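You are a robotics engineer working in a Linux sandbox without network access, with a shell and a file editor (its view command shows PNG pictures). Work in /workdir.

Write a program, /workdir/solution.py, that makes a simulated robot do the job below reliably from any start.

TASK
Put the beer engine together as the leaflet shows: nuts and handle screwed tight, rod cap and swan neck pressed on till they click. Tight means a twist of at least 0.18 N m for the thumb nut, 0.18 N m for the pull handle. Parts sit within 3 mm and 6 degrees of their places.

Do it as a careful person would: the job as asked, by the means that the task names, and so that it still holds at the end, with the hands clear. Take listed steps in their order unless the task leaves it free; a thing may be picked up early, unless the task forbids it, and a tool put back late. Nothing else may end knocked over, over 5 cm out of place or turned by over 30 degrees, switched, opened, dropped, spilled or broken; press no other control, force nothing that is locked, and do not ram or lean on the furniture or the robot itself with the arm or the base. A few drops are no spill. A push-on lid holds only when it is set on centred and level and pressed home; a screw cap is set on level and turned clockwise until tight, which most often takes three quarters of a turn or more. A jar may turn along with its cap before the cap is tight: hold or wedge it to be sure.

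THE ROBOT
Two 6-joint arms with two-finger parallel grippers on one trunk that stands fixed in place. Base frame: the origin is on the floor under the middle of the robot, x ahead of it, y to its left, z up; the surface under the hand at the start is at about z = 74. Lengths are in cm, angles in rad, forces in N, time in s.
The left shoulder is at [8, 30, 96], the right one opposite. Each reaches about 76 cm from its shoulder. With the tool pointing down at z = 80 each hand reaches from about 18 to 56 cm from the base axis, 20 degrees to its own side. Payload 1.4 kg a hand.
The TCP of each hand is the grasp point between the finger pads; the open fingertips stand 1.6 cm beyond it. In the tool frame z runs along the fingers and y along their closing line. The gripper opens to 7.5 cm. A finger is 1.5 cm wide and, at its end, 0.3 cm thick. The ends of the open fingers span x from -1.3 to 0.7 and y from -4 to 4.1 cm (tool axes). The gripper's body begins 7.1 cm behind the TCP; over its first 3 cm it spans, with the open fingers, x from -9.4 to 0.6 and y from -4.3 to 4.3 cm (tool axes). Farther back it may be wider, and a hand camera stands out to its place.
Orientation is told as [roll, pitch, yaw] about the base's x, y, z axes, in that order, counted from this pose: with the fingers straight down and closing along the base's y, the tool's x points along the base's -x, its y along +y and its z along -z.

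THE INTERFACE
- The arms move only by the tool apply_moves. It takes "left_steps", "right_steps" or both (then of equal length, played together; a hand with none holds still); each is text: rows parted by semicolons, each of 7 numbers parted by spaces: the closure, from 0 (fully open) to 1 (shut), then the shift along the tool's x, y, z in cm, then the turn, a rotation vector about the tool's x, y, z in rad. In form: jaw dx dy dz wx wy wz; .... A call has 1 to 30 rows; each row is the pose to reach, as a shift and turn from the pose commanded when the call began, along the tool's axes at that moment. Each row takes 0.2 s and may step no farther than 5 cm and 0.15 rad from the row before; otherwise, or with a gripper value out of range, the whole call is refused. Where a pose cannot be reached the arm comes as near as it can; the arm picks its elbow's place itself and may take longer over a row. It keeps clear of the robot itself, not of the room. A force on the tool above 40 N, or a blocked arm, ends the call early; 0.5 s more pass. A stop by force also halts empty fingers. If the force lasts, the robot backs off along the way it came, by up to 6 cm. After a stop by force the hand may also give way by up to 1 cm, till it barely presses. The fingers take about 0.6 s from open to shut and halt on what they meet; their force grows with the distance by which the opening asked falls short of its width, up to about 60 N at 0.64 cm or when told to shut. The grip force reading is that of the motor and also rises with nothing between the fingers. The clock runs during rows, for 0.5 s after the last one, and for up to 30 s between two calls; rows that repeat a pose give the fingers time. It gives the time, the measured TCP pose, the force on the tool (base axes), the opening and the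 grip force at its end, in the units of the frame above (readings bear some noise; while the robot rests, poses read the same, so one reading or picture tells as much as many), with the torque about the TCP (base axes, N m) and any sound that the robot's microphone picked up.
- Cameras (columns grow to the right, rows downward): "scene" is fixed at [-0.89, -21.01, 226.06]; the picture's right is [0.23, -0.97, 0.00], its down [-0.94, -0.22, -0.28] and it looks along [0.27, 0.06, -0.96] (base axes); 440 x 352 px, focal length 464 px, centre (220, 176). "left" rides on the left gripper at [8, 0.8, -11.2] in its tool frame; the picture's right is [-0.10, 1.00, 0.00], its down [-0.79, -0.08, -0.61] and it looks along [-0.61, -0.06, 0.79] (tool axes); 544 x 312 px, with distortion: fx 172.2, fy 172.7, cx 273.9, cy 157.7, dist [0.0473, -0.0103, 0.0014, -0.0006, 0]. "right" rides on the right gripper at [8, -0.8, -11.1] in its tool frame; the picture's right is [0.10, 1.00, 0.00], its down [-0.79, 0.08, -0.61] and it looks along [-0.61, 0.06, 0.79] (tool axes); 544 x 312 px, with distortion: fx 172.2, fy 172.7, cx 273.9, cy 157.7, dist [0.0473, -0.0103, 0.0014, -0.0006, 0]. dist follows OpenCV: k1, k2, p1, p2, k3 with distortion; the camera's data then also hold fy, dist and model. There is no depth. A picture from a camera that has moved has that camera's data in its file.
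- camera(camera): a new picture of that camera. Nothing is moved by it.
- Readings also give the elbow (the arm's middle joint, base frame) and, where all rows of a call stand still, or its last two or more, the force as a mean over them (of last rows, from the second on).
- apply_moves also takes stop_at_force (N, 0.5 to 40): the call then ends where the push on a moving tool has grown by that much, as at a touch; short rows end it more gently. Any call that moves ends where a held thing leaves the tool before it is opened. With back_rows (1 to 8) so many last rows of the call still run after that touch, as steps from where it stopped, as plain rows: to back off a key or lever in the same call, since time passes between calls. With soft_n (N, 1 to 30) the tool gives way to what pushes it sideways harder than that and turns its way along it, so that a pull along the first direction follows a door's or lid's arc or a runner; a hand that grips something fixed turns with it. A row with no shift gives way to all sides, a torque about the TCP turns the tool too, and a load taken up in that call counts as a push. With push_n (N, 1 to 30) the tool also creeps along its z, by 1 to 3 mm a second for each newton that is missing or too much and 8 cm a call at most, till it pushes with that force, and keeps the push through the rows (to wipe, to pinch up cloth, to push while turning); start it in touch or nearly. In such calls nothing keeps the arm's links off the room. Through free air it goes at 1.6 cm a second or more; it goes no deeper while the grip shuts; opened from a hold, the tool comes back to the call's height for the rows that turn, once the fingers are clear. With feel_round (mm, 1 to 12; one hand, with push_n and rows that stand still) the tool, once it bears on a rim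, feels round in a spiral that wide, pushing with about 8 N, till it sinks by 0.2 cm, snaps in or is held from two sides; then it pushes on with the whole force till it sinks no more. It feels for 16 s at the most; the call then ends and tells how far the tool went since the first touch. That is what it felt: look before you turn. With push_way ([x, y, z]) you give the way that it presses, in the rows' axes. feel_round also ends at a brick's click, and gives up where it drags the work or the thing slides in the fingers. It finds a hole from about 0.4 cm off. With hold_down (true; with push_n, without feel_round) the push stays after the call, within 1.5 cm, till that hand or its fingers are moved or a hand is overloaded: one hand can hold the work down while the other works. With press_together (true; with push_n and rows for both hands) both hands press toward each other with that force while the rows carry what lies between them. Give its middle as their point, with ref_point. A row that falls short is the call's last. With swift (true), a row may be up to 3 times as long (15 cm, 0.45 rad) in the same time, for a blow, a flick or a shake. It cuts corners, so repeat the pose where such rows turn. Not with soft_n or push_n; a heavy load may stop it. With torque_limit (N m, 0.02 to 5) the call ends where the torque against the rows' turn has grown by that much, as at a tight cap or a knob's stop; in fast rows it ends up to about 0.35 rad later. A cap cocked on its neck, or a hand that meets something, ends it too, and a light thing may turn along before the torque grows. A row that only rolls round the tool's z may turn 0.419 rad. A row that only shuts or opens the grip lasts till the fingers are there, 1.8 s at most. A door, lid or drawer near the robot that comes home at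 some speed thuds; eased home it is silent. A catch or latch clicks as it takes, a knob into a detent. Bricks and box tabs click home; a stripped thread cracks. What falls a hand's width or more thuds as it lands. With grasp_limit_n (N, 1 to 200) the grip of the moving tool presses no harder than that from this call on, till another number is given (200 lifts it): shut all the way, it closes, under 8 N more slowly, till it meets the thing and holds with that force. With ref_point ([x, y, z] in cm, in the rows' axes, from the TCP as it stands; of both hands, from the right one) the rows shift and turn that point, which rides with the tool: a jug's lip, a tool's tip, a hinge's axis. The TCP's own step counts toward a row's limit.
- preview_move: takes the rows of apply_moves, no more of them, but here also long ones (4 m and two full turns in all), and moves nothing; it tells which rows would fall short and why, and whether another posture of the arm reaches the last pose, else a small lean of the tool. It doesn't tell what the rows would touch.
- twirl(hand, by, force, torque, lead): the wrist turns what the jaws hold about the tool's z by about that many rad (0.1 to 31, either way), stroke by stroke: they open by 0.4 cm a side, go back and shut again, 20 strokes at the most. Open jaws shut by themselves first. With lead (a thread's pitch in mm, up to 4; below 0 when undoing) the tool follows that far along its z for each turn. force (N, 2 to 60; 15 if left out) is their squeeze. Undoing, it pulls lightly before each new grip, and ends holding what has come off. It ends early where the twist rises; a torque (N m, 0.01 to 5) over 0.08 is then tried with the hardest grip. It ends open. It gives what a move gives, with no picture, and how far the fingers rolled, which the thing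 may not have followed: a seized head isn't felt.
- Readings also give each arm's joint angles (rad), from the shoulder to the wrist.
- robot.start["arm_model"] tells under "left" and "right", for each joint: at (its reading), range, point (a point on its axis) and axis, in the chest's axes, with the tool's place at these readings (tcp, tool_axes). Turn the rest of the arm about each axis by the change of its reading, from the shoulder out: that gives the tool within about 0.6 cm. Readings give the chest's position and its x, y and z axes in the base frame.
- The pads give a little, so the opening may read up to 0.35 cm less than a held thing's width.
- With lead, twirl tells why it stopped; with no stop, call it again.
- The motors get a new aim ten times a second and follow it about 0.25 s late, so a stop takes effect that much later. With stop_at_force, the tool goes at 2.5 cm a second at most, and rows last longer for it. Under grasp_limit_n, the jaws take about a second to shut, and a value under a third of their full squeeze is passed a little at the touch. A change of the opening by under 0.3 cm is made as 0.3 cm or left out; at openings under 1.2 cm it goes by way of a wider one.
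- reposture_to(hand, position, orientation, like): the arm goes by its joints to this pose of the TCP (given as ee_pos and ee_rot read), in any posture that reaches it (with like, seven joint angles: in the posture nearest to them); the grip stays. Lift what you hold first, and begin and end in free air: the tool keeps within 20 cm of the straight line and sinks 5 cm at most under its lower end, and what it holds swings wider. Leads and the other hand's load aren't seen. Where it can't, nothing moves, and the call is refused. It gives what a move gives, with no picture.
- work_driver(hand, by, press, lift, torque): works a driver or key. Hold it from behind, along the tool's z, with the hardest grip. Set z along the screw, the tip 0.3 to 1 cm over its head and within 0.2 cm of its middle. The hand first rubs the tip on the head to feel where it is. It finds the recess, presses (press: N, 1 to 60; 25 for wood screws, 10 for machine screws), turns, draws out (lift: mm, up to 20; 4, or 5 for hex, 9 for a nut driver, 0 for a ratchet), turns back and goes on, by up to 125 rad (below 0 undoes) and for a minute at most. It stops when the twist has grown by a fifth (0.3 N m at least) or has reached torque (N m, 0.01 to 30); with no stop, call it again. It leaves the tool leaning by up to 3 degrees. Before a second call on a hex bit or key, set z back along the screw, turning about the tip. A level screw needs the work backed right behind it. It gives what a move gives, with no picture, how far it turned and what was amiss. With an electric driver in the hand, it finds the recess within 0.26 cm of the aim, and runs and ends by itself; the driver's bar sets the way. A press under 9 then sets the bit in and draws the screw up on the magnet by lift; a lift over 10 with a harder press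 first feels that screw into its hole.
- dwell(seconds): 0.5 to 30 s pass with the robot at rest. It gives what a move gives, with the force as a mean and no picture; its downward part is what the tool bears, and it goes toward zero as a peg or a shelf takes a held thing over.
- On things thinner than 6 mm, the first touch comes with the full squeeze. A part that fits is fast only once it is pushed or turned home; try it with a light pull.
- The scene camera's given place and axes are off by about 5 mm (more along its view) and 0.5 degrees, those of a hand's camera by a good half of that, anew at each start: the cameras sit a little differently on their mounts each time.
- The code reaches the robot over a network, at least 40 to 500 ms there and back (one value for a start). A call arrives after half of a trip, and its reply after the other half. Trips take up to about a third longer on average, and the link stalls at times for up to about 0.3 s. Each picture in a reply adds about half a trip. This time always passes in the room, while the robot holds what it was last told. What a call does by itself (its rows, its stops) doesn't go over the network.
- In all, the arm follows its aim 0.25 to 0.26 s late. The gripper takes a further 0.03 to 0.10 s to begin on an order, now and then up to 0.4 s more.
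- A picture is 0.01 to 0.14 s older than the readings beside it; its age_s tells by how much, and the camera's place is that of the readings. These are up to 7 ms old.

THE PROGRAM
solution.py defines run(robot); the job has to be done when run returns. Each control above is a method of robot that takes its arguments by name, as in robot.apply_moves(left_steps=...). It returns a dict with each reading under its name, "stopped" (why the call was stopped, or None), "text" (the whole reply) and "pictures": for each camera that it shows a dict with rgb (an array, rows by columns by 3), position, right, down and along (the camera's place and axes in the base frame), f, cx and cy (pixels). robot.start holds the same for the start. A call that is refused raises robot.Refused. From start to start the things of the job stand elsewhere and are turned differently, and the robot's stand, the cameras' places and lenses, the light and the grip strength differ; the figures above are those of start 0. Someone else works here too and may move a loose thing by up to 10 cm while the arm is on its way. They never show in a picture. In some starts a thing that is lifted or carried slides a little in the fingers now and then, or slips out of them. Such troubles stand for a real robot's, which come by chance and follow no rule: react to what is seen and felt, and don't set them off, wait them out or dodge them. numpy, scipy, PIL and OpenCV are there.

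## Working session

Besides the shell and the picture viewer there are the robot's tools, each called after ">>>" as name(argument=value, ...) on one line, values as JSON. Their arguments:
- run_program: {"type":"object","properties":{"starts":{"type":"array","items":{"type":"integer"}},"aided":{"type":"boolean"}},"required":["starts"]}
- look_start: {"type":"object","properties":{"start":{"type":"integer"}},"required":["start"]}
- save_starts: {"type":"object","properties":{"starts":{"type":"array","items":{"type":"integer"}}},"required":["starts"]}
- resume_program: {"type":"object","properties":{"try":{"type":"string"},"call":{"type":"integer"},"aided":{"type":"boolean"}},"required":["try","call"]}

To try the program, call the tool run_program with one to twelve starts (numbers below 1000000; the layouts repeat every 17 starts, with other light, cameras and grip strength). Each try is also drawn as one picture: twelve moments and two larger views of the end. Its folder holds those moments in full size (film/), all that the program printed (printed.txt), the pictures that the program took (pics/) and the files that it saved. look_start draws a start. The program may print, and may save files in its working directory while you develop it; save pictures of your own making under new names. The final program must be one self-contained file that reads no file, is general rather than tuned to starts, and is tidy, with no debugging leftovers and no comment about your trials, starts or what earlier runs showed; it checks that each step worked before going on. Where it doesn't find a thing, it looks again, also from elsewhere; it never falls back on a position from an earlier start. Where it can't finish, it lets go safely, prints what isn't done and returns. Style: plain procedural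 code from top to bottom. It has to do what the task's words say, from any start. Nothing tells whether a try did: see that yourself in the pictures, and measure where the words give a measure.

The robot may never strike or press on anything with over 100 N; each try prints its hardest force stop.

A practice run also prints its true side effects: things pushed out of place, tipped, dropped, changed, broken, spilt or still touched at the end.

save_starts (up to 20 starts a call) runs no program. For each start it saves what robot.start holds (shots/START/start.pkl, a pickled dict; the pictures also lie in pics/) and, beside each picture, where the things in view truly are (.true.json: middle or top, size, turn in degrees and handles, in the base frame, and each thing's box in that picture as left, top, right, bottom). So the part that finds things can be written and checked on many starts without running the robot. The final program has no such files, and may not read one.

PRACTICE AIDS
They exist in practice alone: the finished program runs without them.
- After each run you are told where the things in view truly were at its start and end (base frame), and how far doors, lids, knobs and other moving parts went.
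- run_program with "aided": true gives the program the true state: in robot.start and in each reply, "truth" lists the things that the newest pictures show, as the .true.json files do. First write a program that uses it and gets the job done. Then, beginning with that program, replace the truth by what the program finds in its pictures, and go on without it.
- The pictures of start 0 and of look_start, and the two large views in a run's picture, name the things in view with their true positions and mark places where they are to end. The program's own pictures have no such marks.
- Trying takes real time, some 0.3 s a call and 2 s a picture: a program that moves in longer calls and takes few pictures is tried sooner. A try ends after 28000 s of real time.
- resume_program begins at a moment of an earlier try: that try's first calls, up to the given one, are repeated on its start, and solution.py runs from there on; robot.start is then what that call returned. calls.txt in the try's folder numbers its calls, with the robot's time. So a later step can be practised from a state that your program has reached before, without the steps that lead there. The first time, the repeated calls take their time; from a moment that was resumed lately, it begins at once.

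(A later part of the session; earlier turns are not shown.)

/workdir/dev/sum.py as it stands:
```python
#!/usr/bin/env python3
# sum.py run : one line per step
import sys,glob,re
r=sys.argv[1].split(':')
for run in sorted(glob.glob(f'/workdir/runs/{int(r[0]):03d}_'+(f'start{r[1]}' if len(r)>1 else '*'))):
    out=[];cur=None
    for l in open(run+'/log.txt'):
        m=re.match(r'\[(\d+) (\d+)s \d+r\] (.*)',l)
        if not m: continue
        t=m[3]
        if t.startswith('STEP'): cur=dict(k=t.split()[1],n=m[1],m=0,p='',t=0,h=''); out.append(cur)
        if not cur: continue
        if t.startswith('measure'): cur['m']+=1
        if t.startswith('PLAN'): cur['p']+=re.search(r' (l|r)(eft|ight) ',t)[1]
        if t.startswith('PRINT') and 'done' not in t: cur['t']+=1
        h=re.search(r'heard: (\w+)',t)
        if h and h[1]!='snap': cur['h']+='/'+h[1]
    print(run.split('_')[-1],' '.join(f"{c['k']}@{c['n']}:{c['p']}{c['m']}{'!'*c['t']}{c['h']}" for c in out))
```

```bash
cd /workdir && cat dev/hooks.py dev/m_run.py dev/lg.py dev/ed.py | cut -c1-260; python3 dev/sum.py 47 | cut -c1-400
```

```text
# ================================================================ DEV LAYER
import os, pickle, time, traceback, copy, glob
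np.set_printoptions(precision=2, suppress=True, linewidth=200)
DEV = SimpleNamespace(n=0, t=0, log=None, truth={}, t0=time.time(), snaps=0, quiet=False)
BOSS=[(57.4,-13),(52.5,16),(51.6,17.2),(63,8),(58.5,3),(62,-3),(57.5,8),(56.5,-2),(60,7),(62.5,-2),(57.5,3),(57,-13),(56,1),(57,7),(62.5,9),(62.5,-12),(62.5,-13)]

def note(*a):
    if DEV.log is None: DEV.log = open('log.txt', 'a')
    print(f'[{DEV.n} {DEV.t:.0f}s {time.time()-DEV.t0:.0f}r]', *a, file=DEV.log, flush=True)

def six(T):
    v = untwist(T); return f'{v[:3]} {np.degrees(v[3:]).round(1)}'

def eng(T):
    L = inverse(world.engine) @ T
    return f'{L[:3,3]} z{np.degrees(L[:2,2]).round(1)} yaw{np.degrees(heading(L)):.1f}'

def keep_truth(r):
    tr = r.get('truth') if isinstance(r, dict) else None
    if tr:
        tr = tr['things'] if isinstance(tr, dict) else tr
        DEV.last = tr
        for name in {t['name'] for t in tr}:
            new = [t for t in tr if t['name'] == name]
            old = DEV.truth.get(name, [])
            if name == 'thumb nut' and len(new) == 1 and old:
                old = sorted(old, key=lambda t: -length(np.array(t['centre']) - new[0]['centre']))
                if len(old) == 2 or length(np.array(old[0]['centre']) - new[0]['centre']) > 1: new = new + old[:1]
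            DEV.truth[name] = new

def truth_of(part):
    c = centre_of(part)[:3, 3]
    ts = [t for t in getattr(DEV, 'last', []) if t['name'] == part.name]
    if not ts: return ''
    t = min(ts, key=lambda t: length(t['centre'] - c))
    return f"est-true {c - t['centre']} true tilt {t['tilt']} yaw {t['yaw']} (est {np.degrees(heading(part.T)):.0f}) z {t['foot_top_z']}"

_call = call
def call(name, **a):
    r = _call(name, **a)
    DEV.n += 1; DEV.t = r.get('t', DEV.t); keep_truth(r)
    if name != 'camera':
        side = 'left' if 'left_steps' in a or a.get('hand') == 'left' else 'right'; arm = world.arms[side == 'right']
        opts = {k: v for k, v in a.items() if not k.endswith('_steps')}
        rows = a.get(side + '_steps', '').count(';') + 1
        extra = [l for l in r['text'].split('\n') if l.strip() and not l.startswith(('t:', 'left_', 'right_', 'chest')) and 'joints allow' not in l]
        if not DEV.quiet or r['stopped']:
            note('  .', side[0], rows, opts or '', 'at', (inverse(world.engine) @ now(arm))[:3, 3] if hasattr(world, 'engine') else '', 'F', arm.force.round().astype(int), 'w', arm.width, r['stopped'] or '', ' '.join(extra)[:260])
    return r

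_prepare = prepare
def prepare(picture):
    v = _prepare(picture); v.picture = picture; return v

def crop(view, focus, half, drawn=(), n=360):
    eye = view.T[:3, 3]; d = unit(focus - eye); r = unit(np.cross(d, EZ)); dn = np.cross(d, r); D = length(focus - eye)
    g = np.linspace(-half, half, n); P = focus + g[None, :, None] * r + g[:, None, None] * dn
    uv = project(view, P).astype('f4')
    im = cv2.remap(view.picture['rgb'][:, :, ::-1], uv[..., 0], uv[..., 1], cv2.INTER_LANCZOS4)
    im = np.ascontiguousarray((255 * (im / 255.) ** .7).astype('u1'))
    for k, (body, T, cov) in enumerate(drawn):
        _, pts, _, _ = seen_edges(view, body, T, cov)
        for p in pts:
            w = (p - eye) * D / ((p - eye) @ d); u, v = (np.array([w @ r, w @ dn]) / half + 1) / 2 * (n - 1)
            if 0 <= u < n - 1 and 0 <= v < n - 1: im[int(v):int(v)+2, int(u):int(u)+2] = [(0, 255, 0), (0, 255, 255), (255, 0, 255), (255, 255, 0)][k % 4]
    return im

def snap(tag, views, focus, half, things=()):
    os.makedirs('snaps', exist_ok=True)
    ims = [crop(v, focus, half, [(BASE, world.engine, cover(v, BASE)) if t is BASE else (t.shape, t.T, cover(v, t)) for t in things if t is not None]) for v in views]
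    im = np.ascontiguousarray(np.hstack(ims)); cv2.putText(im, f'{DEV.n} {tag}', (3, 13), 0, .45, (0, 255, 0), 1)
    DEV.snaps += 1
    cv2.imwrite(f'snaps/{DEV.n:04d}_{DEV.snaps%10}_{tag.replace(" ", "_")}.jpg', im, [1, 92])

def freeze(obj):
    class P(pickle.Pickler):
        def persistent_id(self, o):
            return ids.get(id(o))
    ids = {id(world.robot): ('robot',), id(BASE): ('BASE',), id(PEG_BOARD): ('PEG_BOARD',), id(PARTS_BLOCK): ('PARTS_BLOCK',)}
    for name, k in KINDS.items(): ids[id(k)] = ('kind', name); ids[id(k.shape)] = ('shape', name)
    def gather_views(o):
        if isinstance(o, (list, tuple)): [gather_views(x) for x in o]
        elif isinstance(o, dict): [gather_views(x) for x in o.values()]
        elif hasattr(o, 'slant'):
            for f in ('gx', 'gy', 'slant'): ids[id(getattr(o, f))] = ('none',)
    gather_views(obj); gather_views(list(vars(world).values()))
    import io; b = io.BytesIO(); P(b).dump(obj); return b.getvalue()

def thaw(path, robot=None):
    class U(pickle.Unpickler):
        def persistent_load(self, k):
            return {'robot': lambda: robot, 'none': lambda: None, 'kind': lambda: KINDS[k[1]], 'shape': lambda: KINDS[k[1]].shape}.get(k[0], lambda: globals()[k[0]])()
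    d = U(open(path, 'rb')).load()
    vars(world).clear(); vars(world).update(d['world']); DEV.n = d['n']; DEV.truth = d.get('truth', {}); DEV.last = d.get('last', [])
    def mend(o):
        if isinstance(o, (list, tuple)): [mend(x) for x in o]
        elif isinstance(o, dict): [mend(x) for x in o.values()]
        elif hasattr(o, 'slant') and o.slant is None:
            v = _prepare(o.picture)
            for f in ('rgb', 'gx', 'gy', 'slant'): setattr(o, f, getattr(v, f))
    vars(world).setdefault('chance', np.random.default_rng(0)); vars(world).setdefault('clicked', False); vars(world).setdefault('table', table_top((17, -76), (100, 76)))
    for t in world.things:
        if getattr(t, 'kind', None): t.shape = t.kind.shape
    for a in world.arms:
        for k, v in dict(synced=9, bearing=0, way_back=None).items(): vars(a).setdefault(k, v)
        a.balls = hand_balls(a.mount)
    for t in world.things:
        for k, v in dict(failures=[], doubts=0, sure=True, score=.3, lift=(getattr(t, 'sunk', 0) + 2.5) * EZ, lean=.025 if getattr(t, 'sunk', 0) else .008).items(): vars(t).setdefault(k, v)
    mend(d); return d

def keep(tag, **extra):
    os.makedirs('ck', exist_ok=True)
    open(f'ck/{DEV.n:04d}_{tag.replace(" ", "_")}.pkl', 'wb').write(freeze(dict(world=vars(world), n=DEV.n, truth=DEV.truth, last=getattr(DEV, 'last', []), **extra)))

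def true_T(t):
    n=t['name']; c=np.array(t['centre'],float); R=spin(EZ,t['yaw']*DEG)
    if n not in KINDS: return pose((c[0],c[1],74))@R
    k=KINDS[n]
    if n=='pivot pin': R=R@SIDEWAYS
    elif t['tilt']>20: R=R@spin(EY,-t['tilt']*DEG)
    return pose(c)@R@pose(-k.middle)

def things_of(truth):
    out=[]
    for t in truth:
        k=KINDS.get(t['name'])
        out.append(new_thing(t['name'],k.shape if k else {'peg board':PEG_BOARD,'parts block':PARTS_BLOCK}.get(t['name']) or shape([],unseen=box(-t['size'][0]/2,t['size'][0]/2,-t['size'][1]/2,t['size'][1]/2,0,t['size'][2],GLASS)),true_T(t)))
        sunk={'swan neck':1.8,'pull handle':1.4}.get(t['name'],0)
        if sunk: out[-1].lift=(sunk+2.5)*EZ; out[-1].lean=.025
    return out

def wrap_fn(name, after):
    if name not in globals(): return
    f = globals()[name]
    def g(*a, **k):
        r = f(*a, **k); after(r, *a, **k); return r
    globals()[name] = g

def _sight(r, view, part, *a, **k):
    note('sight', part.name, f'score {r.score:.2f}', r.counts, 'x', r.x.round(1), 'stand', (view.arm.stand @ inverse(view.arm.base))[:3, 3], truth_of(part))
    snap('sight ' + part.name, [view], centre_of(part)[:3, 3], max(2.5, .7 * part.kind.span.max()), [part])
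    keep('v sight ' + part.name, views=[view], part=part)
wrap_fn('sight', _sight)
wrap_fn('sight_engine', lambda r, view: note('engine seen', view.arm.side, None if r is None else six(inverse(view.T) @ r)))

def _load(r, part, views, *a):
    view = views[0]
    if len(views) > 1: return
    note('load', part.name, f'score {r.score:.2f}', r.counts, 'x', r.x, truth_of(part))
    snap('load ' + part.name, [view], centre_of(part)[:3, 3], max(2.5, .7 * part.kind.span.max()), [part])
    keep('v load ' + part.name, views=[view], part=part)
wrap_fn('find_in_hand', _load)

def _measure(r, arm, support=None, *a, **k):
    part = arm.load
    if k.get('afresh') and hasattr(DEV, 'G'): note('INHAND', part.name, six(pose((part.in_hand @ pose(part.kind.middle))[:3, 3] - (inverse(DEV.G) @ pose(part.kind.middle))[:3, 3], (part.in_hand @ DEV.G)[:3, :3])))
    note('measure', part.name, eng(part.T), 'scores', r.scores, r.counts, 'x', np.abs(r.x[:24]).reshape(4, 6).max(1).round(1), truth_of(part), ('| sup ' + eng(support.T)) if support else '')
    snap('measure ' + part.name, r.views, part.T[:3, 3], max(4, .55 * part.kind.span[:2].max()), [part, BASE, support])
    keep('v measure ' + part.name, views=r.views, part=part, support=support)
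wrap_fn('measure', _measure)

def _plan(m, part, *a, **k):
    T = inverse(world.engine) @ m.place @ m.G; DEV.G = m.G
    note('PLAN', part.name, m.arm.side, f'score {m.score:.2f} final {m.final} width {m.width} tilt {np.degrees(np.arccos(np.clip(-T[2,2],-1,1))):.0f} az {np.degrees(np.arctan2(-T[0,2],T[1,2])):.0f} G', m.G[:3, 3])
wrap_fn('plan_move', _plan)

def _seat(r, part):
    note('CHECK', part.name, eng(part.T), 'scores', r.scores, truth_of(part))
    snap('check ' + part.name, r.views, centre_of(part)[:3, 3], max(4, .6 * part.kind.span.max()), [part, BASE])
    keep('v check ' + part.name, views=r.views, part=part)
wrap_fn('check_seat', _seat)

_play = play_rows
def play_rows(arm, aims, jaws=None, **o):
    before = arm.aim; r = _play(arm, aims, jaws, **o)
    with open('moves.txt', 'a') as f:
        print(DEV.n, int(arm.side == 'right'), int(arm.load is not None), len(aims), *np.r_[joints(arm.side, np.concatenate([before[None], aims])[-2]), joints(arm.side, arm.aim), joints(arm.side, arm.read), arm.force, arm.torque].round(5), file=f)
    return r
# dev main: RESUME=None or checkpoint glob
import builtins, resource, sys
def print(*a, **k):
    if 'file' in k: return builtins.print(*a, **k)
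    if sys.exc_info()[0] not in (None, Trouble): note(traceback.format_exc())
    note('PRINT', *a); builtins.print(DEV.n, *[str(x)[:70] for x in a])
def rss(): return resource.getrusage(0).ru_maxrss // 1000, round(time.process_time())
def found_line(th):
    ts = DEV.truth.get(th.name) or [t for k, v in DEV.truth.items() if th.name in k for t in v]
    c = centre_of(th)[:3, 3] if th.kind else th.T[:3, 3]; e = ''
    if ts and th.name != 'leaflet':
        t = min(ts, key=lambda t: length((t['centre'] - c)[:2])); e = f"err {(c - t['centre']).round(1)} true tilt {t['tilt']} yaw {t['yaw']}"
    return f"{th.name} {c.round(1)} tilt {np.degrees(np.arccos(np.clip(th.T[2,2],-1,1))):.0f} yaw {np.degrees(heading(th.T)):.0f} merit {getattr(th,'merit',0):.2f} sure {th.sure} {e}"
_find_things = find_things
def find_things(views):
    keep('survey', views=views); _find_things(views)
    for th in world.things: note('FOUND', found_line(th))
def _rank(r, views, part, poses):
    note('rank', len(views), found_line(part), np.array([f.merit for f in r]))
    if len(views) < 5:
        for v in views:
            f = fit([(v, cover(v, part))], part.shape, part.T, centre_of(part), (.4, .4, .2, 0, 0, .05), 5, True); note('   own', (f.T - part.T)[:3, 3], round(f.score, 2), v.picture.get('age_s'))
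        keep('v close ' + part.name, views=views, part=part); snap('close ' + part.name, views, centre_of(part)[:3, 3], max(3, .7 * part.kind.span.max()), [part])
    elif len(views) < 16: keep('resurvey', views=views, part=part)
wrap_fn('rank', _rank)
wrap_fn('find_at_seat', lambda r, part, step: note('ATSEAT', part.name, eng(r.T), f'score {r.score:.2f} merit {r.merit:.2f}', truth_of(part)))
wrap_fn('find_again', lambda r, part, step: note('AGAIN', found_line(part), 'placed', part.placed))
wrap_fn('find_large', lambda r, views, name, body: note('LARGE', name, f'{r.score:.2f}', r.T[:3, 3], round(np.degrees(heading(r.T)))))
_recover = recover
def recover(part, step):
    keep('trouble', k=[s is step for s in STEPS].index(True), part=part); _recover(part, step)
_insert = insert
def insert(part, step, move):
    k = [s is step for s in STEPS].index(True)
    keep(f'brought {k}', k=k, part=part); gap = _insert(part, step, move); note('SEATED', part.name, round(gap, 2), eng(part.T)); return gap
def run(robot):
    try:
        first = 0
        if robot.start['t'] > 0:
            d = thaw(glob.glob('/workdir/runs/' + RESUME.replace('@', os.getcwd().split('_')[-1]))[0], robot); first = d.get('k', 13)
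            if 'part' in d:
                part, step = d['part'], STEPS[first]; part.sure = 'trouble' not in RESUME
                carry_out(step, part); first += 1
        else:
            keep_truth(robot.start); begin(robot)
            note('calibrated', len(world.sightings), 'engine', world.engine[:3, 3], np.degrees(heading(world.engine)), [(np.degrees(a.offsets), a.base[:3, 3]) for a in world.arms])
        for k in range(first, LAST + 1):
            keep(f'before {k}', k=k); note('STEP', k, STEPS[k].name, rss())
            carry_out(STEPS[k], next(t for t in world.things if t.name == STEPS[k].name and not t.placed))
        print('done')
    except Trouble as e:
        print('STOP', e)
    except Exception:
        note(traceback.format_exc()); builtins.print(traceback.format_exc().strip().split("\n")[-1][:150]); return
    clear_hands()
#!/usr/bin/env python3
# lg.py run[:start] [from] [to] [all] : compact log
import sys,glob,re
r=sys.argv[1].split(':'); a=int(sys.argv[2]) if len(sys.argv)>2 else 0; b=int(sys.argv[3]) if len(sys.argv)>3 else 1e9; al=len(sys.argv)>4
for run in sorted(glob.glob(f'/workdir/runs/{int(r[0]):03d}_'+(f'start{r[1]}' if len(r)>1 else '*'))):
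  print('==',run.split('/')[-1])
  for l in open(run+'/log.txt'):
    m=re.match(r'\[(\d+) (\d+)s \d+r\] (.*)',l)
    if not m:
        if l.strip() and not l.startswith('  '): print(l.rstrip()[:150])
        continue
    n=int(m[1]); t=re.sub(r' *(force )?stops so far.*?(?=heard|$)','',m[3])
    if not a<=n<=b or t.startswith('engine seen') and 'None' not in t or t.startswith('Traceback'): continue
    if t.startswith('  .') and not al and not re.search(r'w [\d.]+ +\S',t): continue
    t=re.sub(r' yaw -?[\d.]+ \(est -?\d+\)','',t); t=re.sub(r' x \[[^\]]*\]','',t); t=re.sub(r'\] \[[\d ]+\]',']',t)
    t=re.sub(r' +',' ',t).replace('[ ','[').replace(' ]',']').replace(' 0.',' .').replace('[0.','[.').replace('-0.','-.').replace('est-true','e-t').replace('true tilt','tt').replace('scores','sc')
    t=re.sub(r'^measure [a-z ]+','m ',t); t=re.sub(r'^(sight|load) [a-z ]+score',r'\1',t)
    t=re.sub(r'\(the readings.*|; the commanded pose.*?one|stopped in row.*?hand\):|\| sup.*','',t) if not al else t
    if not al and (t.startswith('sight') or t.startswith(' own') or t.startswith('rank')): continue
    print(n,t[:150])
def sub(path, old, new, count=1):
    path=path if path.startswith('/') else '/workdir/'+path
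    s=open(path).read(); assert old in s, (path, old); open(path,'w').write(s.replace(old,new,count))
def put(path, name, new):
    """replace top-level def name by new text"""
    import re
    path=path if path.startswith('/') else '/workdir/'+path
    s=open(path).read(); m=re.search(r'^def '+name+r'\(.*?(?=^\S|\Z)',s[:],re.S|re.M) 
    a=m.start(); m2=re.search(r'^[^\s)]',s[a+4:].split('\n',1)[1],re.M); head=a+4+len(s[a+4:].split('\n',1)[0])+1
    b=head+m2.start() if m2 else len(s)
    open(path,'w').write(s[:a]+(new.strip('\n')+('\n\n\n' if m2 else '\n') if new.strip() else '')+s[b:])
start17 0@79:r3 1@110:l4 2@148:ll6! 3@246:r5 4@292:r8 5@346:r4 6@430:r5 7@590:l10 8@650:r6 9@694:r4 10@727:rrll51!!! 11@1058:l6 12@1104:r5 13@1141:r11 14@1205:r6
start19 0@71:l3 1@102:l4 2@136:l6 3@179:l5 4@224:l8 5@278:l9 6@367:l5 7@531:l10 8@587:rr6 9@651:l4 10@684:l4 11@723:ll5!! 12@787:l0!!!!!!!!!!!
start20 0@71:l4 1@106:l5 2@146:l5 3@184:l5 4@230:r8 5@282:l5 6@364:l13 7@598:l11 8@676:rr6 9@736:l5 10@773:rrr14! 11@917:l4 12@955:l11 13@1022:rlrl6!!!! 14@1131:r5!
start21 0@72:l4 1@106:l5 2@147:l6 3@192:r7 4@263:l9 5@320:l4 6@406:l12 7@820:l14 8@895:r1!!!!!!!!!!!
start24 0@78:rll5!!! 1@189:l5 2@229:rl6! 3@323:r6 4@374:l10 5@437:rr17!! 6@627:l5! 7@990:l11 8@1049:r16 9@1139:r6 10@1178:r5 11@1219:l5 12@1260:l7 13@1314:r9 14@1370:r5
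start26 0@85:r3 1@117:l5 2@154:l5 3@191:r5 4@244:rl8 5@315:r5 6@419:r6 7@726:r14 8@804:rrrr5! 9@928:r6 10@968:r5 11@1010:llll60!!!!!!!! 12@1432:l7 13@1484:rr8 14@1554:r6
start27 0@79:l3 1@112:l6 2@155:l5 3@193:l6 4@242:rl7 5@309:ll5!! 6@457:l6 7@670:lr12 8@769:rl8 9@843:l6 10@886:r7 11@936:l5 12@977:l6 13@1023:r10 14@1082:r4
start28 0@82:rr3! 1@162:ll4 2@217:l4 3@256:r7 4@331:r8 5@385:r5 6@472:r5 7@646:r11 8@707:rrrr6!/thud 9@832:r5 10@871:r5 11@915:l5 12@956:r7 13@1002:rr7 14@1066:r5
start29 0@64:l5 1@125:l4 2@159:l6 3@201:r6 4@250:r8 5@304:r4!! 6@430:r5 7@602:lll12! 8@753:r6 9@796:l6 10@836:r6 11@883:ll18! 12@1022:l11!!!!!!!!!!!
start31 0@70:l3 1@101:l4 2@138:lrl6!! 3@271:l5 4@320:rl10 5@395:l4 6@471:l5!!!! 7@1451:ll15! 8@1587:l7 9@1647:l7 10@1693:rr5! 11@1780:ll5! 12@1869:l6 13@1915:0!!!!!!!!!!
start32 0@78:rrrllr3!!!!!! 1@218:llrrl11!!!!!! 2@383:rl6! 3@466:r6 4@517:r9 5@574:r6 6@659:r5 7@883:llr11! 8@1001:rr6 9@1061:r6 10@1104:r7 11@1157:lll6!!!! 12@1258:r6 13@1309:r8 14@1358:rr5!/thud
start33 0@64:r3 1@94:l4 2@130:r5 3@171:rll20!!! 4@481:rr7 5@550:r4 6@634:r5 7@802:r12 8@868:rr6 9@929:r5 10@966:r15 11@1051:l6 12@1096:r7 13@1147:rr8 14@1216:rr40!!
```

```bash
cd /workdir && python3 dev/lg.py 47:31 395 760 | grep -v "^[0-9]* load" | cut -c1-140 | head -70
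```

```text
== 047_start31
395 CHECK cylinder head [.03 .03 9.85] z[-. -.1] yaw0.1 sc [.47 .42] e-t [.16 .68 .14] tt 0 z [83.7, 86.3]
395 STEP 5 thumb nut (366, 166)
395 PLAN thumb nut left score .27 final True width 2.6 tilt 50 az 10 G [-.95 . 1.96]
410 INHAND thumb nut [-.03 .01 .09] [-.1 4.5 .1]
410 m [.18 4.26 14.15] z[-.3 4.7] yaw100.0 sc [.45 .63 .49 .12] e-t [.58 .78 -.06] tt 1 z [88.2, 89.8] 
413 m [.06 4.24 12.74] z[. .6] yaw99.5 sc [.4 .52 .49 .24] e-t [.6 .79 -.07] tt 3 z [86.7, 88.5] 
420 m [-.05 4.76 11.92] z[.3 -.9] yaw100.0 sc [.44 .51 .5 .21] e-t [.7 .7 -.09] tt 0 z [86.0, 87.6] 
420 SEATED thumb nut .61 [-.05 4.76 11.92] z[.3 -.9] yaw100.0
426 m [-.08 4.76 11.96] z[.3 -1.3] yaw100.4 sc [.42 .5 .49 .22] e-t [.69 .73 -.05] tt 0 z [86.0, 87.6] 
430 CHECK thumb nut [-.02 4.75 11.95] z[.3 -1.1] yaw100.4 sc [.52 .15] e-t [.69 .67 -.06] tt 0 z [86.0, 87.6]
444 CHECK thumb nut [-.01 4.33 11.75] z[.3 .7] yaw100.0 sc [.43 .2] e-t [.29 .66 -.06] tt 0 z [85.8, 87.4]
458 CHECK thumb nut [-.01 4.37 11.46] z[2.3 3.6] yaw100.1 sc [.57 .18] e-t [.37 .62 -.15] tt 0 z [85.6, 87.2]
465 CHECK thumb nut [-.04 4.36 11.45] z[.9 3.5] yaw100.0 sc [.59 .13] e-t [.36 .67 -.06] tt 0 z [85.5, 87.1]
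467 CHECK cylinder head [-.03 . 9.81] z[-.6 -.3] yaw-.6 sc [.39 .53] e-t [.15 .76 .08] tt 0 z [83.7, 86.3]
471 CHECK thumb nut [-.03 4.33 11.5] z[-.3 .1] yaw100.0 sc [.25 .35] e-t [.28 .68 -.01] tt 0 z [85.5, 87.1]
471 STEP 6 thumb nut (366, 172)
471 PLAN thumb nut left score .82 final True width 2.6 tilt 35 az -5 G [-.74 . 2.18]
487 INHAND thumb nut [-.04 .01 -.] [-. -.6 -.]
487 m [-.17 -4.65 13.65] z[.4 -.] yaw84.7 sc [.42 .46 .38 .3] e-t [.09 .68 .04] tt 1 z [87.6, 89.3] 
490 m [.11 -4.47 12.85] z[.1 .4] yaw84.7 sc [.43 .4 .39 .27] e-t [.19 .7 .04] tt 1 z [86.8, 88.5] 
493 m [.06 -4.29 12.79] z[.2 -.1] yaw85.0 sc [.43 .41 .39 .29] e-t [.16 .65 -.02] tt 1 z [86.8, 88.4] 
500 m [-.05 -4.37 11.98] z[-. -.5] yaw85.2 sc [.42 .48 .39 .26] e-t [.17 .66 -.03] tt 0 z [86.0, 87.6] 
500 SEATED thumb nut .67 [-.05 -4.37 11.98] z[-. -.5] yaw85.2
505 m [-.05 -4.37 12.] z[.1 -.7] yaw85.1 sc [.42 .49 .38 .16] e-t [.16 .66 -.01] tt 0 z [86.0, 87.6] 
509 CHECK thumb nut [-.12 -4.32 11.87] z[-.2 -.5] yaw85.1 sc [.39 .28] e-t [.22 .74 -.14] tt 0 z [86.0, 87.6]
522 CHECK thumb nut [-.03 -4.35 11.68] z[-.3 -.2] yaw85.0 sc [.34 .29] e-t [.2 .65 -.13] tt 0 z [85.8, 87.4]
535 CHECK thumb nut [-.04 -4.36 11.47] z[-.4 -.3] yaw85.0 sc [.35 .22] e-t [.19 .66 -.14] tt 0 z [85.6, 87.2]
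540 CHECK thumb nut [-.06 -4.34 11.41] z[-.3 -.] yaw85.0 sc [.27 .31] e-t [.21 .68 -.1] tt 0 z [85.5, 87.1]
586  . l 30 {'torque_limit': .096} at [-.48 -4.87 13.63] F [3 -2 3] w 2.46  the torque grew by the amount asked  the torque grew by the amou
590  . l 5 {'torque_limit': .12} at [-.12 -4.91 13.68] F [-4 3 0] w 2.44  the torque grew by the amount asked  the torque grew by the amount
601 CHECK thumb nut [.02 4.35 11.4] z[-1.7 4.2] yaw0.1 sc [.51 .22] e-t [.35 .66 -.11] tt 0 z [85.5, 87.1]
700  . l 5 {'torque_limit': .3} at [.2 3.42 13.28] F [-7 3 0] w 2.48  the torque grew by the amount asked  the torque grew by the amount ask
711 CHECK thumb nut [-.07 -4.36 11.38] z[-.1 -.8] yaw85.0 sc [.58 .25] e-t [.18 .68 -.03] tt 0 z [85.4, 87.0]
716  . l 30 {'torque_limit': .24} at [-.07 -4.97 13.6] F [-3 2 -3] w 2.42  the torque grew by the amount asked  the torque grew by the amoun
721  . l 30 {'torque_limit': .24} at [-.12 -4.97 13.63] F [-2 1 0] w 2.44  the torque grew by the amount asked  the torque grew by the amoun
727  . l 30 {'torque_limit': .24} at [-.12 -4.87 13.74] F [2 -1 -2] w 2.42  the torque grew by the amount asked  the torque grew by the amou
733  . l 30 {'torque_limit': .24} at [-.11 -4.93 13.6] F [0 -1 0] w 2.42  the torque grew by the amount asked  the torque grew by the amount
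738  . l 30 {'torque_limit': .24} at [-.09 -4.83 13.79] F [-3 2 -2] w 2.42  the torque grew by the amount asked  the torque grew by the amou
744  . l 30 {'torque_limit': .24} at [-.08 -4.81 13.71] F [-5 2 -2] w 2.42  the torque grew by the amount asked  the torque grew by the amou
750  . l 30 {'torque_limit': .24} at [-.06 -4.92 13.66] F [-2 0 0] w 2.42  the torque grew by the amount asked  the torque grew by the amoun
756  . l 30 {'torque_limit': .24} at [-.09 -4.94 13.61] F [0 1 1] w 2.42  the torque grew by the amount asked  the torque grew by the amount
```

```bash
cd /workdir && python3 dev/lg.py 47:31 711 735 all | cut -c1-110 | head -30; awk '$1>=712 && $1<=735 {print $1,$4,"aim6",$16,"read6",$22,"T",$26,$27,$28}' runs/047_start31/moves.txt; python3 dev/lg.py 47:31 760 1460 | grep -v "torque grew\|load" | cut -c1-140 | head -30
```

```text
== 047_start31
711 CHECK thumb nut [-.07 -4.36 11.38] z[-.1 -.8] yaw85.0 sc [.58 .25] e-t [.18 .68 -.03] tt 0 z [85.4, 87.0]
712  . l 2 at [.04 -4.97 13.68] F [-7 5 -1] w 3.48 
713  . l 1 at [.15 -5.13 13.59] F [-3 2 -1] w 3.48 
714  . l 1 {'grasp_limit_n': 200} at [.14 -5.1 13.61] F [0 0 2] w 2.44 
715  . l 5 {'torque_limit': .3} at [-.03 -5.03 13.58] F [-2 1 0] w 2.42 
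716  . l 30 {'torque_limit': .24} at [-.07 -4.97 13.6] F [-3 2 -3] w 2.42 stopped in row 4 (left hand): the to
717  . l 1 at [-.05 -4.98 13.6] F [0 0 0] w 3.22 
718  . l 2 at [-.02 -5.07 13.66] F [5 -3 0] w 3.22 
719  . l 1 {'grasp_limit_n': 200} at [.1 -5.06 13.68] F [-2 0 0] w 2.44 
720  . l 5 {'torque_limit': .3} at [-.01 -5.04 13.7] F [6 -4 0] w 2.42 
721  . l 30 {'torque_limit': .24} at [-.12 -4.97 13.63] F [-2 1 0] w 2.44 stopped in row 4 (left hand): the to
722  . l 1 at [-.09 -4.98 13.65] F [-2 2 -1] w 3.22 
723  . l 2 at [-.01 -5.01 13.78] F [-7 5 0] w 3.22 
724  . l 1 at [.07 -5.07 13.77] F [3 -3 1] w 3.22 
725  . l 1 {'grasp_limit_n': 200} at [.13 -5.06 13.68] F [1 -2 2] w 2.46 
726  . l 5 {'torque_limit': .3} at [-.09 -4.94 13.65] F [-4 1 3] w 2.44 
727  . l 30 {'torque_limit': .24} at [-.12 -4.87 13.74] F [2 -1 -2] w 2.42 stopped in row 4 (left hand): the t
728  . l 1 at [-.03 -4.88 13.72] F [1 0 -1] w 3.22 
729  . l 2 at [.1 -5.02 13.81] F [-6 4 0] w 3.22 
730  . l 1 at [.1 -5.08 13.55] F [-6 4 -2] w 3.22 
731  . l 1 {'grasp_limit_n': 200} at [.18 -5.05 13.56] F [3 -2 2] w 2.44 
732  . l 5 {'torque_limit': .3} at [-.09 -4.94 13.58] F [3 -2 1] w 2.44 
733  . l 30 {'torque_limit': .24} at [-.11 -4.93 13.6] F [0 -1 0] w 2.42 stopped in row 3 (left hand): the tor
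734  . l 1 at [-.09 -4.93 13.6] F [0 0 0] w 3.22 
735  . l 2 at [.04 -5.06 13.71] F [-7 5 -1] w 3.22 
712 2 aim6 -0.48696 read6 -0.48476 T -0.05 -0.04 -0.07
713 1 aim6 -0.48789 read6 -0.48425 T -0.03 -0.05 -0.03
714 1 aim6 -0.48789 read6 -0.4866 T -0.17 -0.01 -0.04
715 5 aim6 -0.38405 read6 -0.41115 T -0.08 -0.05 0.24
716 30 aim6 -0.35393 read6 -0.35393 T 0.08 -0.09 -0.06
717 1 aim6 -0.35393 read6 -0.35243 T 0.01 -0.03 0.0
718 2 aim6 -0.48613 read6 -0.48371 T 0.03 0.05 -0.06
719 1 aim6 -0.48613 read6 -0.48369 T 0.0 -0.09 -0.04
720 5 aim6 -0.38246 read6 -0.40443 T 0.14 0.11 0.28
721 30 aim6 -0.34307 read6 -0.34307 T 0.14 -0.07 -0.02
722 1 aim6 -0.34307 read6 -0.34106 T 0.0 0.0 0.02
723 2 aim6 -0.48613 read6 -0.48184 T 0.0 0.08 -0.09
724 1 aim6 -0.48888 read6 -0.48721 T 0.02 0.08 0.05
725 1 aim6 -0.48888 read6 -0.48916 T -0.16 -0.06 -0.09
726 5 aim6 -0.38499 read6 -0.40774 T 0.0 0.0 0.32
727 30 aim6 -0.3443 read6 -0.3443 T 0.08 -0.08 0.06
728 1 aim6 -0.3443 read6 -0.34384 T 0.01 -0.02 0.01
729 2 aim6 -0.48613 read6 -0.48029 T -0.01 0.01 -0.02
730 1 aim6 -0.49005 read6 -0.48566 T -0.01 -0.03 -0.05
731 1 aim6 -0.49005 read6 -0.48379 T -0.26 -0.03 -0.08
732 5 aim6 -0.38618 read6 -0.40817 T -0.04 -0.05 0.2
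733 30 aim6 -0.35744 read6 -0.35744 T 0.13 -0.06 0.08
734 1 aim6 -0.35744 read6 -0.3568 T -0.02 0.0 -0.02
735 2 aim6 -0.48613 read6 -0.48107 T -0.02 -0.04 -0.03
== 047_start31
821 PRINT thumb nut: the thumb nut does not get tight
832 ATSEAT thumb nut [-.06 -4.37 11.37] z[-.4 -.7] yaw0.0 score .49 merit .53 e-t [.22 .61 -.1] tt 0 z [85.4, 87.0]
832 AGAIN thumb nut [57.9 8.2 86.2] tilt 1 yaw -90 merit .54 sure True err [.2 .7 -.] tt 0 yaw 72.0 placed True
840 CHECK thumb nut [-.06 -4.36 11.39] z[-.4 -1.4] yaw0.0 sc [.57 .25] e-t [.17 .68 -.02] tt 0 z [85.4, 87.0]
854 CHECK thumb nut [.01 4.26 11.28] z[-3. 4.] yaw99.9 sc [.47 .24] e-t [.27 .67 -.13] tt 0 z [85.4, 87.0]
869 CHECK thumb nut [-.05 -4.34 11.38] z[-.3 -.9] yaw85.0 sc [.56 .31] e-t [.2 .66 -.03] tt 0 z [85.4, 87.0]
976 PRINT thumb nut: the thumb nut does not get tight
987 ATSEAT thumb nut [-.06 -4.33 11.35] z[-.7 -.6] yaw0.0 score .49 merit .53 e-t [.22 .61 -.1] tt 0 z [85.4, 87.0]
987 AGAIN thumb nut [57.9 8.2 86.1] tilt 1 yaw -90 merit .54 sure True err [.2 .7 -.1] tt 0 yaw 71.0 placed True
995 CHECK thumb nut [-.05 -4.33 11.38] z[-.6 -1.2] yaw0.0 sc [.57 .32] e-t [.21 .67 -.04] tt 0 z [85.4, 87.0]
1010 CHECK thumb nut [.02 4.26 11.22] z[-3. 4.6] yaw99.9 sc [.49 .23] e-t [.27 .66 -.19] tt 0 z [85.4, 87.0]
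1024 CHECK thumb nut [-.05 -4.34 11.38] z[-.1 -.8] yaw85.0 sc [.56 .3] e-t [.2 .66 -.03] tt 0 z [85.4, 87.0]
1130 PRINT thumb nut: the thumb nut does not get tight
1141 ATSEAT thumb nut [-.08 -4.33 11.34] z[-.3 -.4] yaw0.0 score .42 merit .46 e-t [.22 .61 -.1] tt 0 z [85.4, 87.0]
1141 AGAIN thumb nut [57.9 8.2 86.1] tilt 0 yaw -90 merit .54 sure True err [.2 .7 -.1] tt 0 yaw 70.0 placed True
1149 CHECK thumb nut [-.05 -4.31 11.37] z[-.3 -1.1] yaw0.0 sc [.54 .38] e-t [.22 .67 -.04] tt 0 z [85.4, 87.0]
1164 CHECK thumb nut [.02 4.25 11.24] z[-3.1 4.2] yaw99.9 sc [.51 .18] e-t [.26 .67 -.18] tt 0 z [85.4, 87.0]
1184 CHECK thumb nut [-.05 -4.32 11.37] z[-.2 -.9] yaw85.0 sc [.54 .29] e-t [.22 .67 -.04] tt 0 z [85.4, 87.0]
1295 PRINT thumb nut: the thumb nut does not get tight
1306 ATSEAT thumb nut [-.08 -4.36 11.34] z[-.4 -.3] yaw0.0 score .35 merit .38 e-t [.22 .61 -.1] tt 0 z [85.4, 87.0]
1306 AGAIN thumb nut [57.9 8.2 86.1] tilt 1 yaw -90 merit .54 sure True err [.2 .7 -.1] tt 0 yaw 68.0 placed True
1314 CHECK thumb nut [-.06 -4.33 11.38] z[-.5 -1.] yaw0.0 sc [.54 .36] e-t [.21 .68 -.03] tt 0 z [85.4, 87.0]
1328 CHECK thumb nut [.01 4.24 11.28] z[-2.8 4.1] yaw99.9 sc [.48 .18] e-t [.25 .67 -.13] tt 0 z [85.4, 87.0]
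1343 CHECK thumb nut [-.04 -4.32 11.37] z[-.3 -1.] yaw85.0 sc [.57 .3] e-t [.22 .65 -.04] tt 0 z [85.4, 87.0]
1451 CHECK thumb nut [-.03 -4.31 11.38] z[. -.6] yaw85.0 sc [.55 .28] e-t [.23 .64 -.03] tt 0 z [85.4, 87.0]
1451 STEP 7 gland bush (366, 205)
1451 PLAN gland bush left score .64 final True width 2.4 tilt 45 az -20 G [-.88 . 2.74]
1455 PRINT gland bush: the gland bush is not where it was
```

```bash
cd /workdir && python3 dev/lg.py 47:27 309 457 | grep -v "torque grew\|load" | cut -c1-140; python3 dev/lg.py 47:29 304 430 | grep -v "torque grew\|load" | cut -c1-140
```

```text
== 047_start27
309 CHECK cylinder head [.01 .09 9.81] z[.2 -.5] yaw0.3 sc [.56 .73] e-t [-.16 .5 .1] tt 0 z [83.7, 86.3]
309 STEP 5 thumb nut (391, 132)
309 PLAN thumb nut left score .29 final True width 2.6 tilt 50 az 10 G [-.95 . 1.96]
313 PRINT thumb nut: the thumb nut is not where it was
353 AGAIN thumb nut [46.7 -2.1 74.8] tilt 0 yaw 47 merit .47 sure True err [-.2 .4 -.] tt 0 yaw 90.0 placed False
353 PLAN thumb nut left score .29 final True width 2.6 tilt 45 az 10 G [-.88 . 2.04]
369 INHAND thumb nut [-.05 .01 -.04] [-. -.6 -.]
369 m [-.09 4.56 13.9] z[.8 -.7] yaw100.7 sc [.46 .44 .39 .22] e-t [-.05 .58 -.01] tt 1 z [87.9, 89.5] 
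372 m [-.12 3.87 12.92] z[.4 .6] yaw100.1 sc [.48 .35 .39 .1] e-t [-.02 .61 .01] tt 1 z [86.9, 88.6] 
375 m [.07 4.28 12.78] z[.1 .1] yaw99.8 sc [.49 .41 .4 .17] e-t [-.02 .63 -.03] tt 0 z [86.8, 88.4] 
384 m [-.08 4.38 11.95] z[.5 -.4] yaw100.2 sc [.48 .35 .41 .22] e-t [-.03 .57 -.06] tt 0 z [86.0, 87.6] 
384 SEATED thumb nut .64 [-.08 4.38 11.95] z[.5 -.4] yaw100.2
389 m [-.12 4.39 11.92] z[.7 -.7] yaw100.4 sc [.46 .35 .41 .23] e-t [-.03 .61 -.09] tt 0 z [86.0, 87.6] 
393 CHECK thumb nut [-.09 4.38 11.91] z[.5 -.7] yaw100.4 sc [.39 .14] e-t [-.04 .58 -.1] tt 0 z [86.0, 87.6]
407 CHECK thumb nut [-.01 4.34 11.66] z[.1 .1] yaw100.0 sc [.43 .03] e-t [-.06 .51 -.15] tt 0 z [85.8, 87.4]
421 CHECK thumb nut [-.03 4.37 11.21] z[2.3 9.9] yaw100.3 sc [.47 .07] e-t [.11 .5 -.41] tt 0 z [85.6, 87.2]
421 PRINT thumb nut: the thumb nut is not on its thread
431 ATSEAT thumb nut [-.01 4.29 11.55] z[-.1 -.3] yaw0.0 score .56 merit .60 e-t [-.08 .5 -.3] tt 0 z [85.6, 87.2]
431 AGAIN thumb nut [61.2 3. 86.3] tilt 0 yaw -90 merit .47 sure True err [-.1 .5 -.1] tt 0 yaw -116.0 placed True
439 CHECK thumb nut [-.01 4.31 11.59] z[-.1 -.3] yaw0.0 sc [.39 .17] e-t [-.11 .51 -.02] tt 0 z [85.6, 87.2]
451 CHECK thumb nut [-.03 4.35 11.44] z[. -.4] yaw100.0 sc [.48 .11] e-t [-.07 .54 -.07] tt 0 z [85.5, 87.1]
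453 CHECK cylinder head [.06 .07 9.84] z[-1.4 -.4] yaw0.2 sc [.37 .52] e-t [-.16 .54 .1] tt 0 z [83.7, 86.3]
457 CHECK thumb nut [. 4.33 11.46] z[-.2 .] yaw100.0 sc [.33 .31] e-t [-.08 .5 -.05] tt 0 z [85.5, 87.1]
457 STEP 6 thumb nut (391, 159)
457 PLAN thumb nut left score .84 final True width 2.6 tilt 45 az -20 G [-.88 . 2.04]
== 047_start29
304 CHECK cylinder head [-.06 .07 9.8] z[-1. -.2] yaw-.1 sc [.58 .41] e-t [.02 -.09 .06] tt 0 z [83.7, 86.3]
304 STEP 5 thumb nut (378, 127)
304 PLAN thumb nut right score .30 final True width 2.6 tilt 45 az 10 G [-.88 . 2.04]
319 INHAND thumb nut [.12 .02 -.22] [-.1 -1.7 -.]
319 m [-.03 3.97 14.2] z[-.1 -1.1] yaw100.5 sc [.45 .51 .44 .24] e-t [.12 -.2 -.01] tt 0 z [88.2, 89.8] 
322 m [.06 4.42 13.06] z[-.1 .2] yaw100.1 sc [.42 .41 .45 .2] e-t [.08 -.19 .05] tt 2 z [87.0, 88.7] 
331 m [-. 4.34 11.96] z[.1 .1] yaw100.1 sc [.41 .43 .44 .2] e-t [.1 -.13 -.05] tt 0 z [86.0, 87.6] 
331 SEATED thumb nut .65 [-. 4.34 11.96] z[.1 .1] yaw100.1
336 m [-.01 4.35 11.97] z[.1 -.4] yaw100.1 sc [.42 .43 .44 .23] e-t [.11 -.12 -.04] tt 0 z [86.0, 87.6] 
340 CHECK thumb nut [.01 4.33 11.99] z[.2 -.4] yaw100.1 sc [.22 .41] e-t [.08 -.14 -.02] tt 0 z [86.0, 87.6]
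357 CHECK thumb nut [.02 4.23 11.48] z[5.3 9.3] yaw100.5 sc [.17 .48] e-t [.12 -.22 -.34] tt 0 z [85.8, 87.4]
357 PRINT thumb nut: the thumb nut is not on its thread
367 ATSEAT thumb nut [.05 4.29 11.75] z[-.1 -.3] yaw0.0 score .50 merit .54 e-t [.08 -.13 -.5] tt 0 z [85.8, 87.4]
367 AGAIN thumb nut [61.3 -2.7 86.5] tilt 0 yaw -90 merit .62 sure True err [. -.2 -.1] tt 0 yaw .0 placed True
375 CHECK thumb nut [.02 4.28 11.52] z[-2.2 9.6] yaw0.2 sc [.37 .44] e-t [.16 -.11 -.31] tt 0 z [85.8, 87.4]
375 PRINT thumb nut: the thumb nut is not on its thread
385 ATSEAT thumb nut [.05 4.3 11.75] z[-. -.3] yaw0.0 score .50 merit .54 e-t [.08 -.12 -.5] tt 0 z [85.8, 87.4]
385 AGAIN thumb nut [61.3 -2.7 86.5] tilt 0 yaw -90 merit .62 sure True err [. -.2 -.1] tt 0 yaw .0 placed True
393 CHECK thumb nut [.02 4.3 11.8] z[-.1 -.4] yaw0.0 sc [.15 .35] e-t [.05 -.13 -.01] tt 0 z [85.8, 87.4]
410 CHECK thumb nut [-.01 4.33 11.56] z[. -.2] yaw100.0 sc [.18 .43] e-t [.08 -.11 -.05] tt 0 z [85.6, 87.2]
424 CHECK thumb nut [. 4.33 11.41] z[.1 -.1] yaw100.0 sc [.23 .42] e-t [.08 -.13 .] tt 0 z [85.4, 87.0]
426 CHECK cylinder head [-.1 -.03 9.83] z[.1 -.6] yaw0.2 sc [.4 .46] e-t [-.1 -.05 .13] tt 0 z [83.7, 86.3]
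430 CHECK thumb nut [. 4.32 11.44] z[-.1 -.] yaw100.0 sc [.29 .46] e-t [.07 -.12 .03] tt 0 z [85.4, 87.0]
430 STEP 6 thumb nut (378, 139)
430 PLAN thumb nut right score .87 final True width 2.6 tilt 45 az 40 G [-.88 . 2.04]
```

```bash
cd /workdir && cat dev/sn.py; python3 - <<'E'
import cv2,glob,numpy as np
fs=sorted(glob.glob('runs/047_start29/snaps/0357*'))+sorted(glob.glob('runs/047_start29/snaps/0393*'))+sorted(glob.glob('runs/047_start27/snaps/0407*'))+sorted(glob.glob('runs/047_start27/snaps/0421*'))
ims=[cv2.imread(f) for f in fs]
cv2.imwrite('tmp/a.png',np.vstack([np.hstack(ims[:2]),np.hstack(ims[2:4])]))
E
```

```text
#!/usr/bin/env python3
# sn.py run from to [pattern] [scale] -> tmp/a.png mosaic of snaps
import sys,glob,cv2,numpy as np,os
r=sys.argv[1].split(":"); run=glob.glob(f"/workdir/runs/{int(r[0]):03d}_"+(f"start{r[1]}" if len(r)>1 else "*"))[0]; a,b=int(sys.argv[2]),int(sys.argv[3]); pat=sys.argv[4] if len(sys.argv)>4 else ''; sc=float(sys.argv[5]) if len(sys.argv)>5 else 1
fs=[f for f in sorted(glob.glob(run+'/snaps/*.jpg')) if a<=int(os.path.basename(f)[:4])<=b and pat in os.path.basename(f)]
tiles=[]
for f in fs:
    im=cv2.imread(f); tiles+=[im[:,i:i+360] for i in range(0,im.shape[1],360)]
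cols=4 if len(tiles)<=16 else 6
while len(tiles)%cols: tiles.append(np.zeros_like(tiles[0]))
im=np.vstack([np.hstack(tiles[i:i+cols]) for i in range(0,len(tiles),cols)])
if cols==6: sc*=.75
cv2.imwrite('/workdir/tmp/a.png',cv2.resize(im,None,fx=sc,fy=sc,interpolation=cv2.INTER_AREA)); print(len(fs),im.shape)
```

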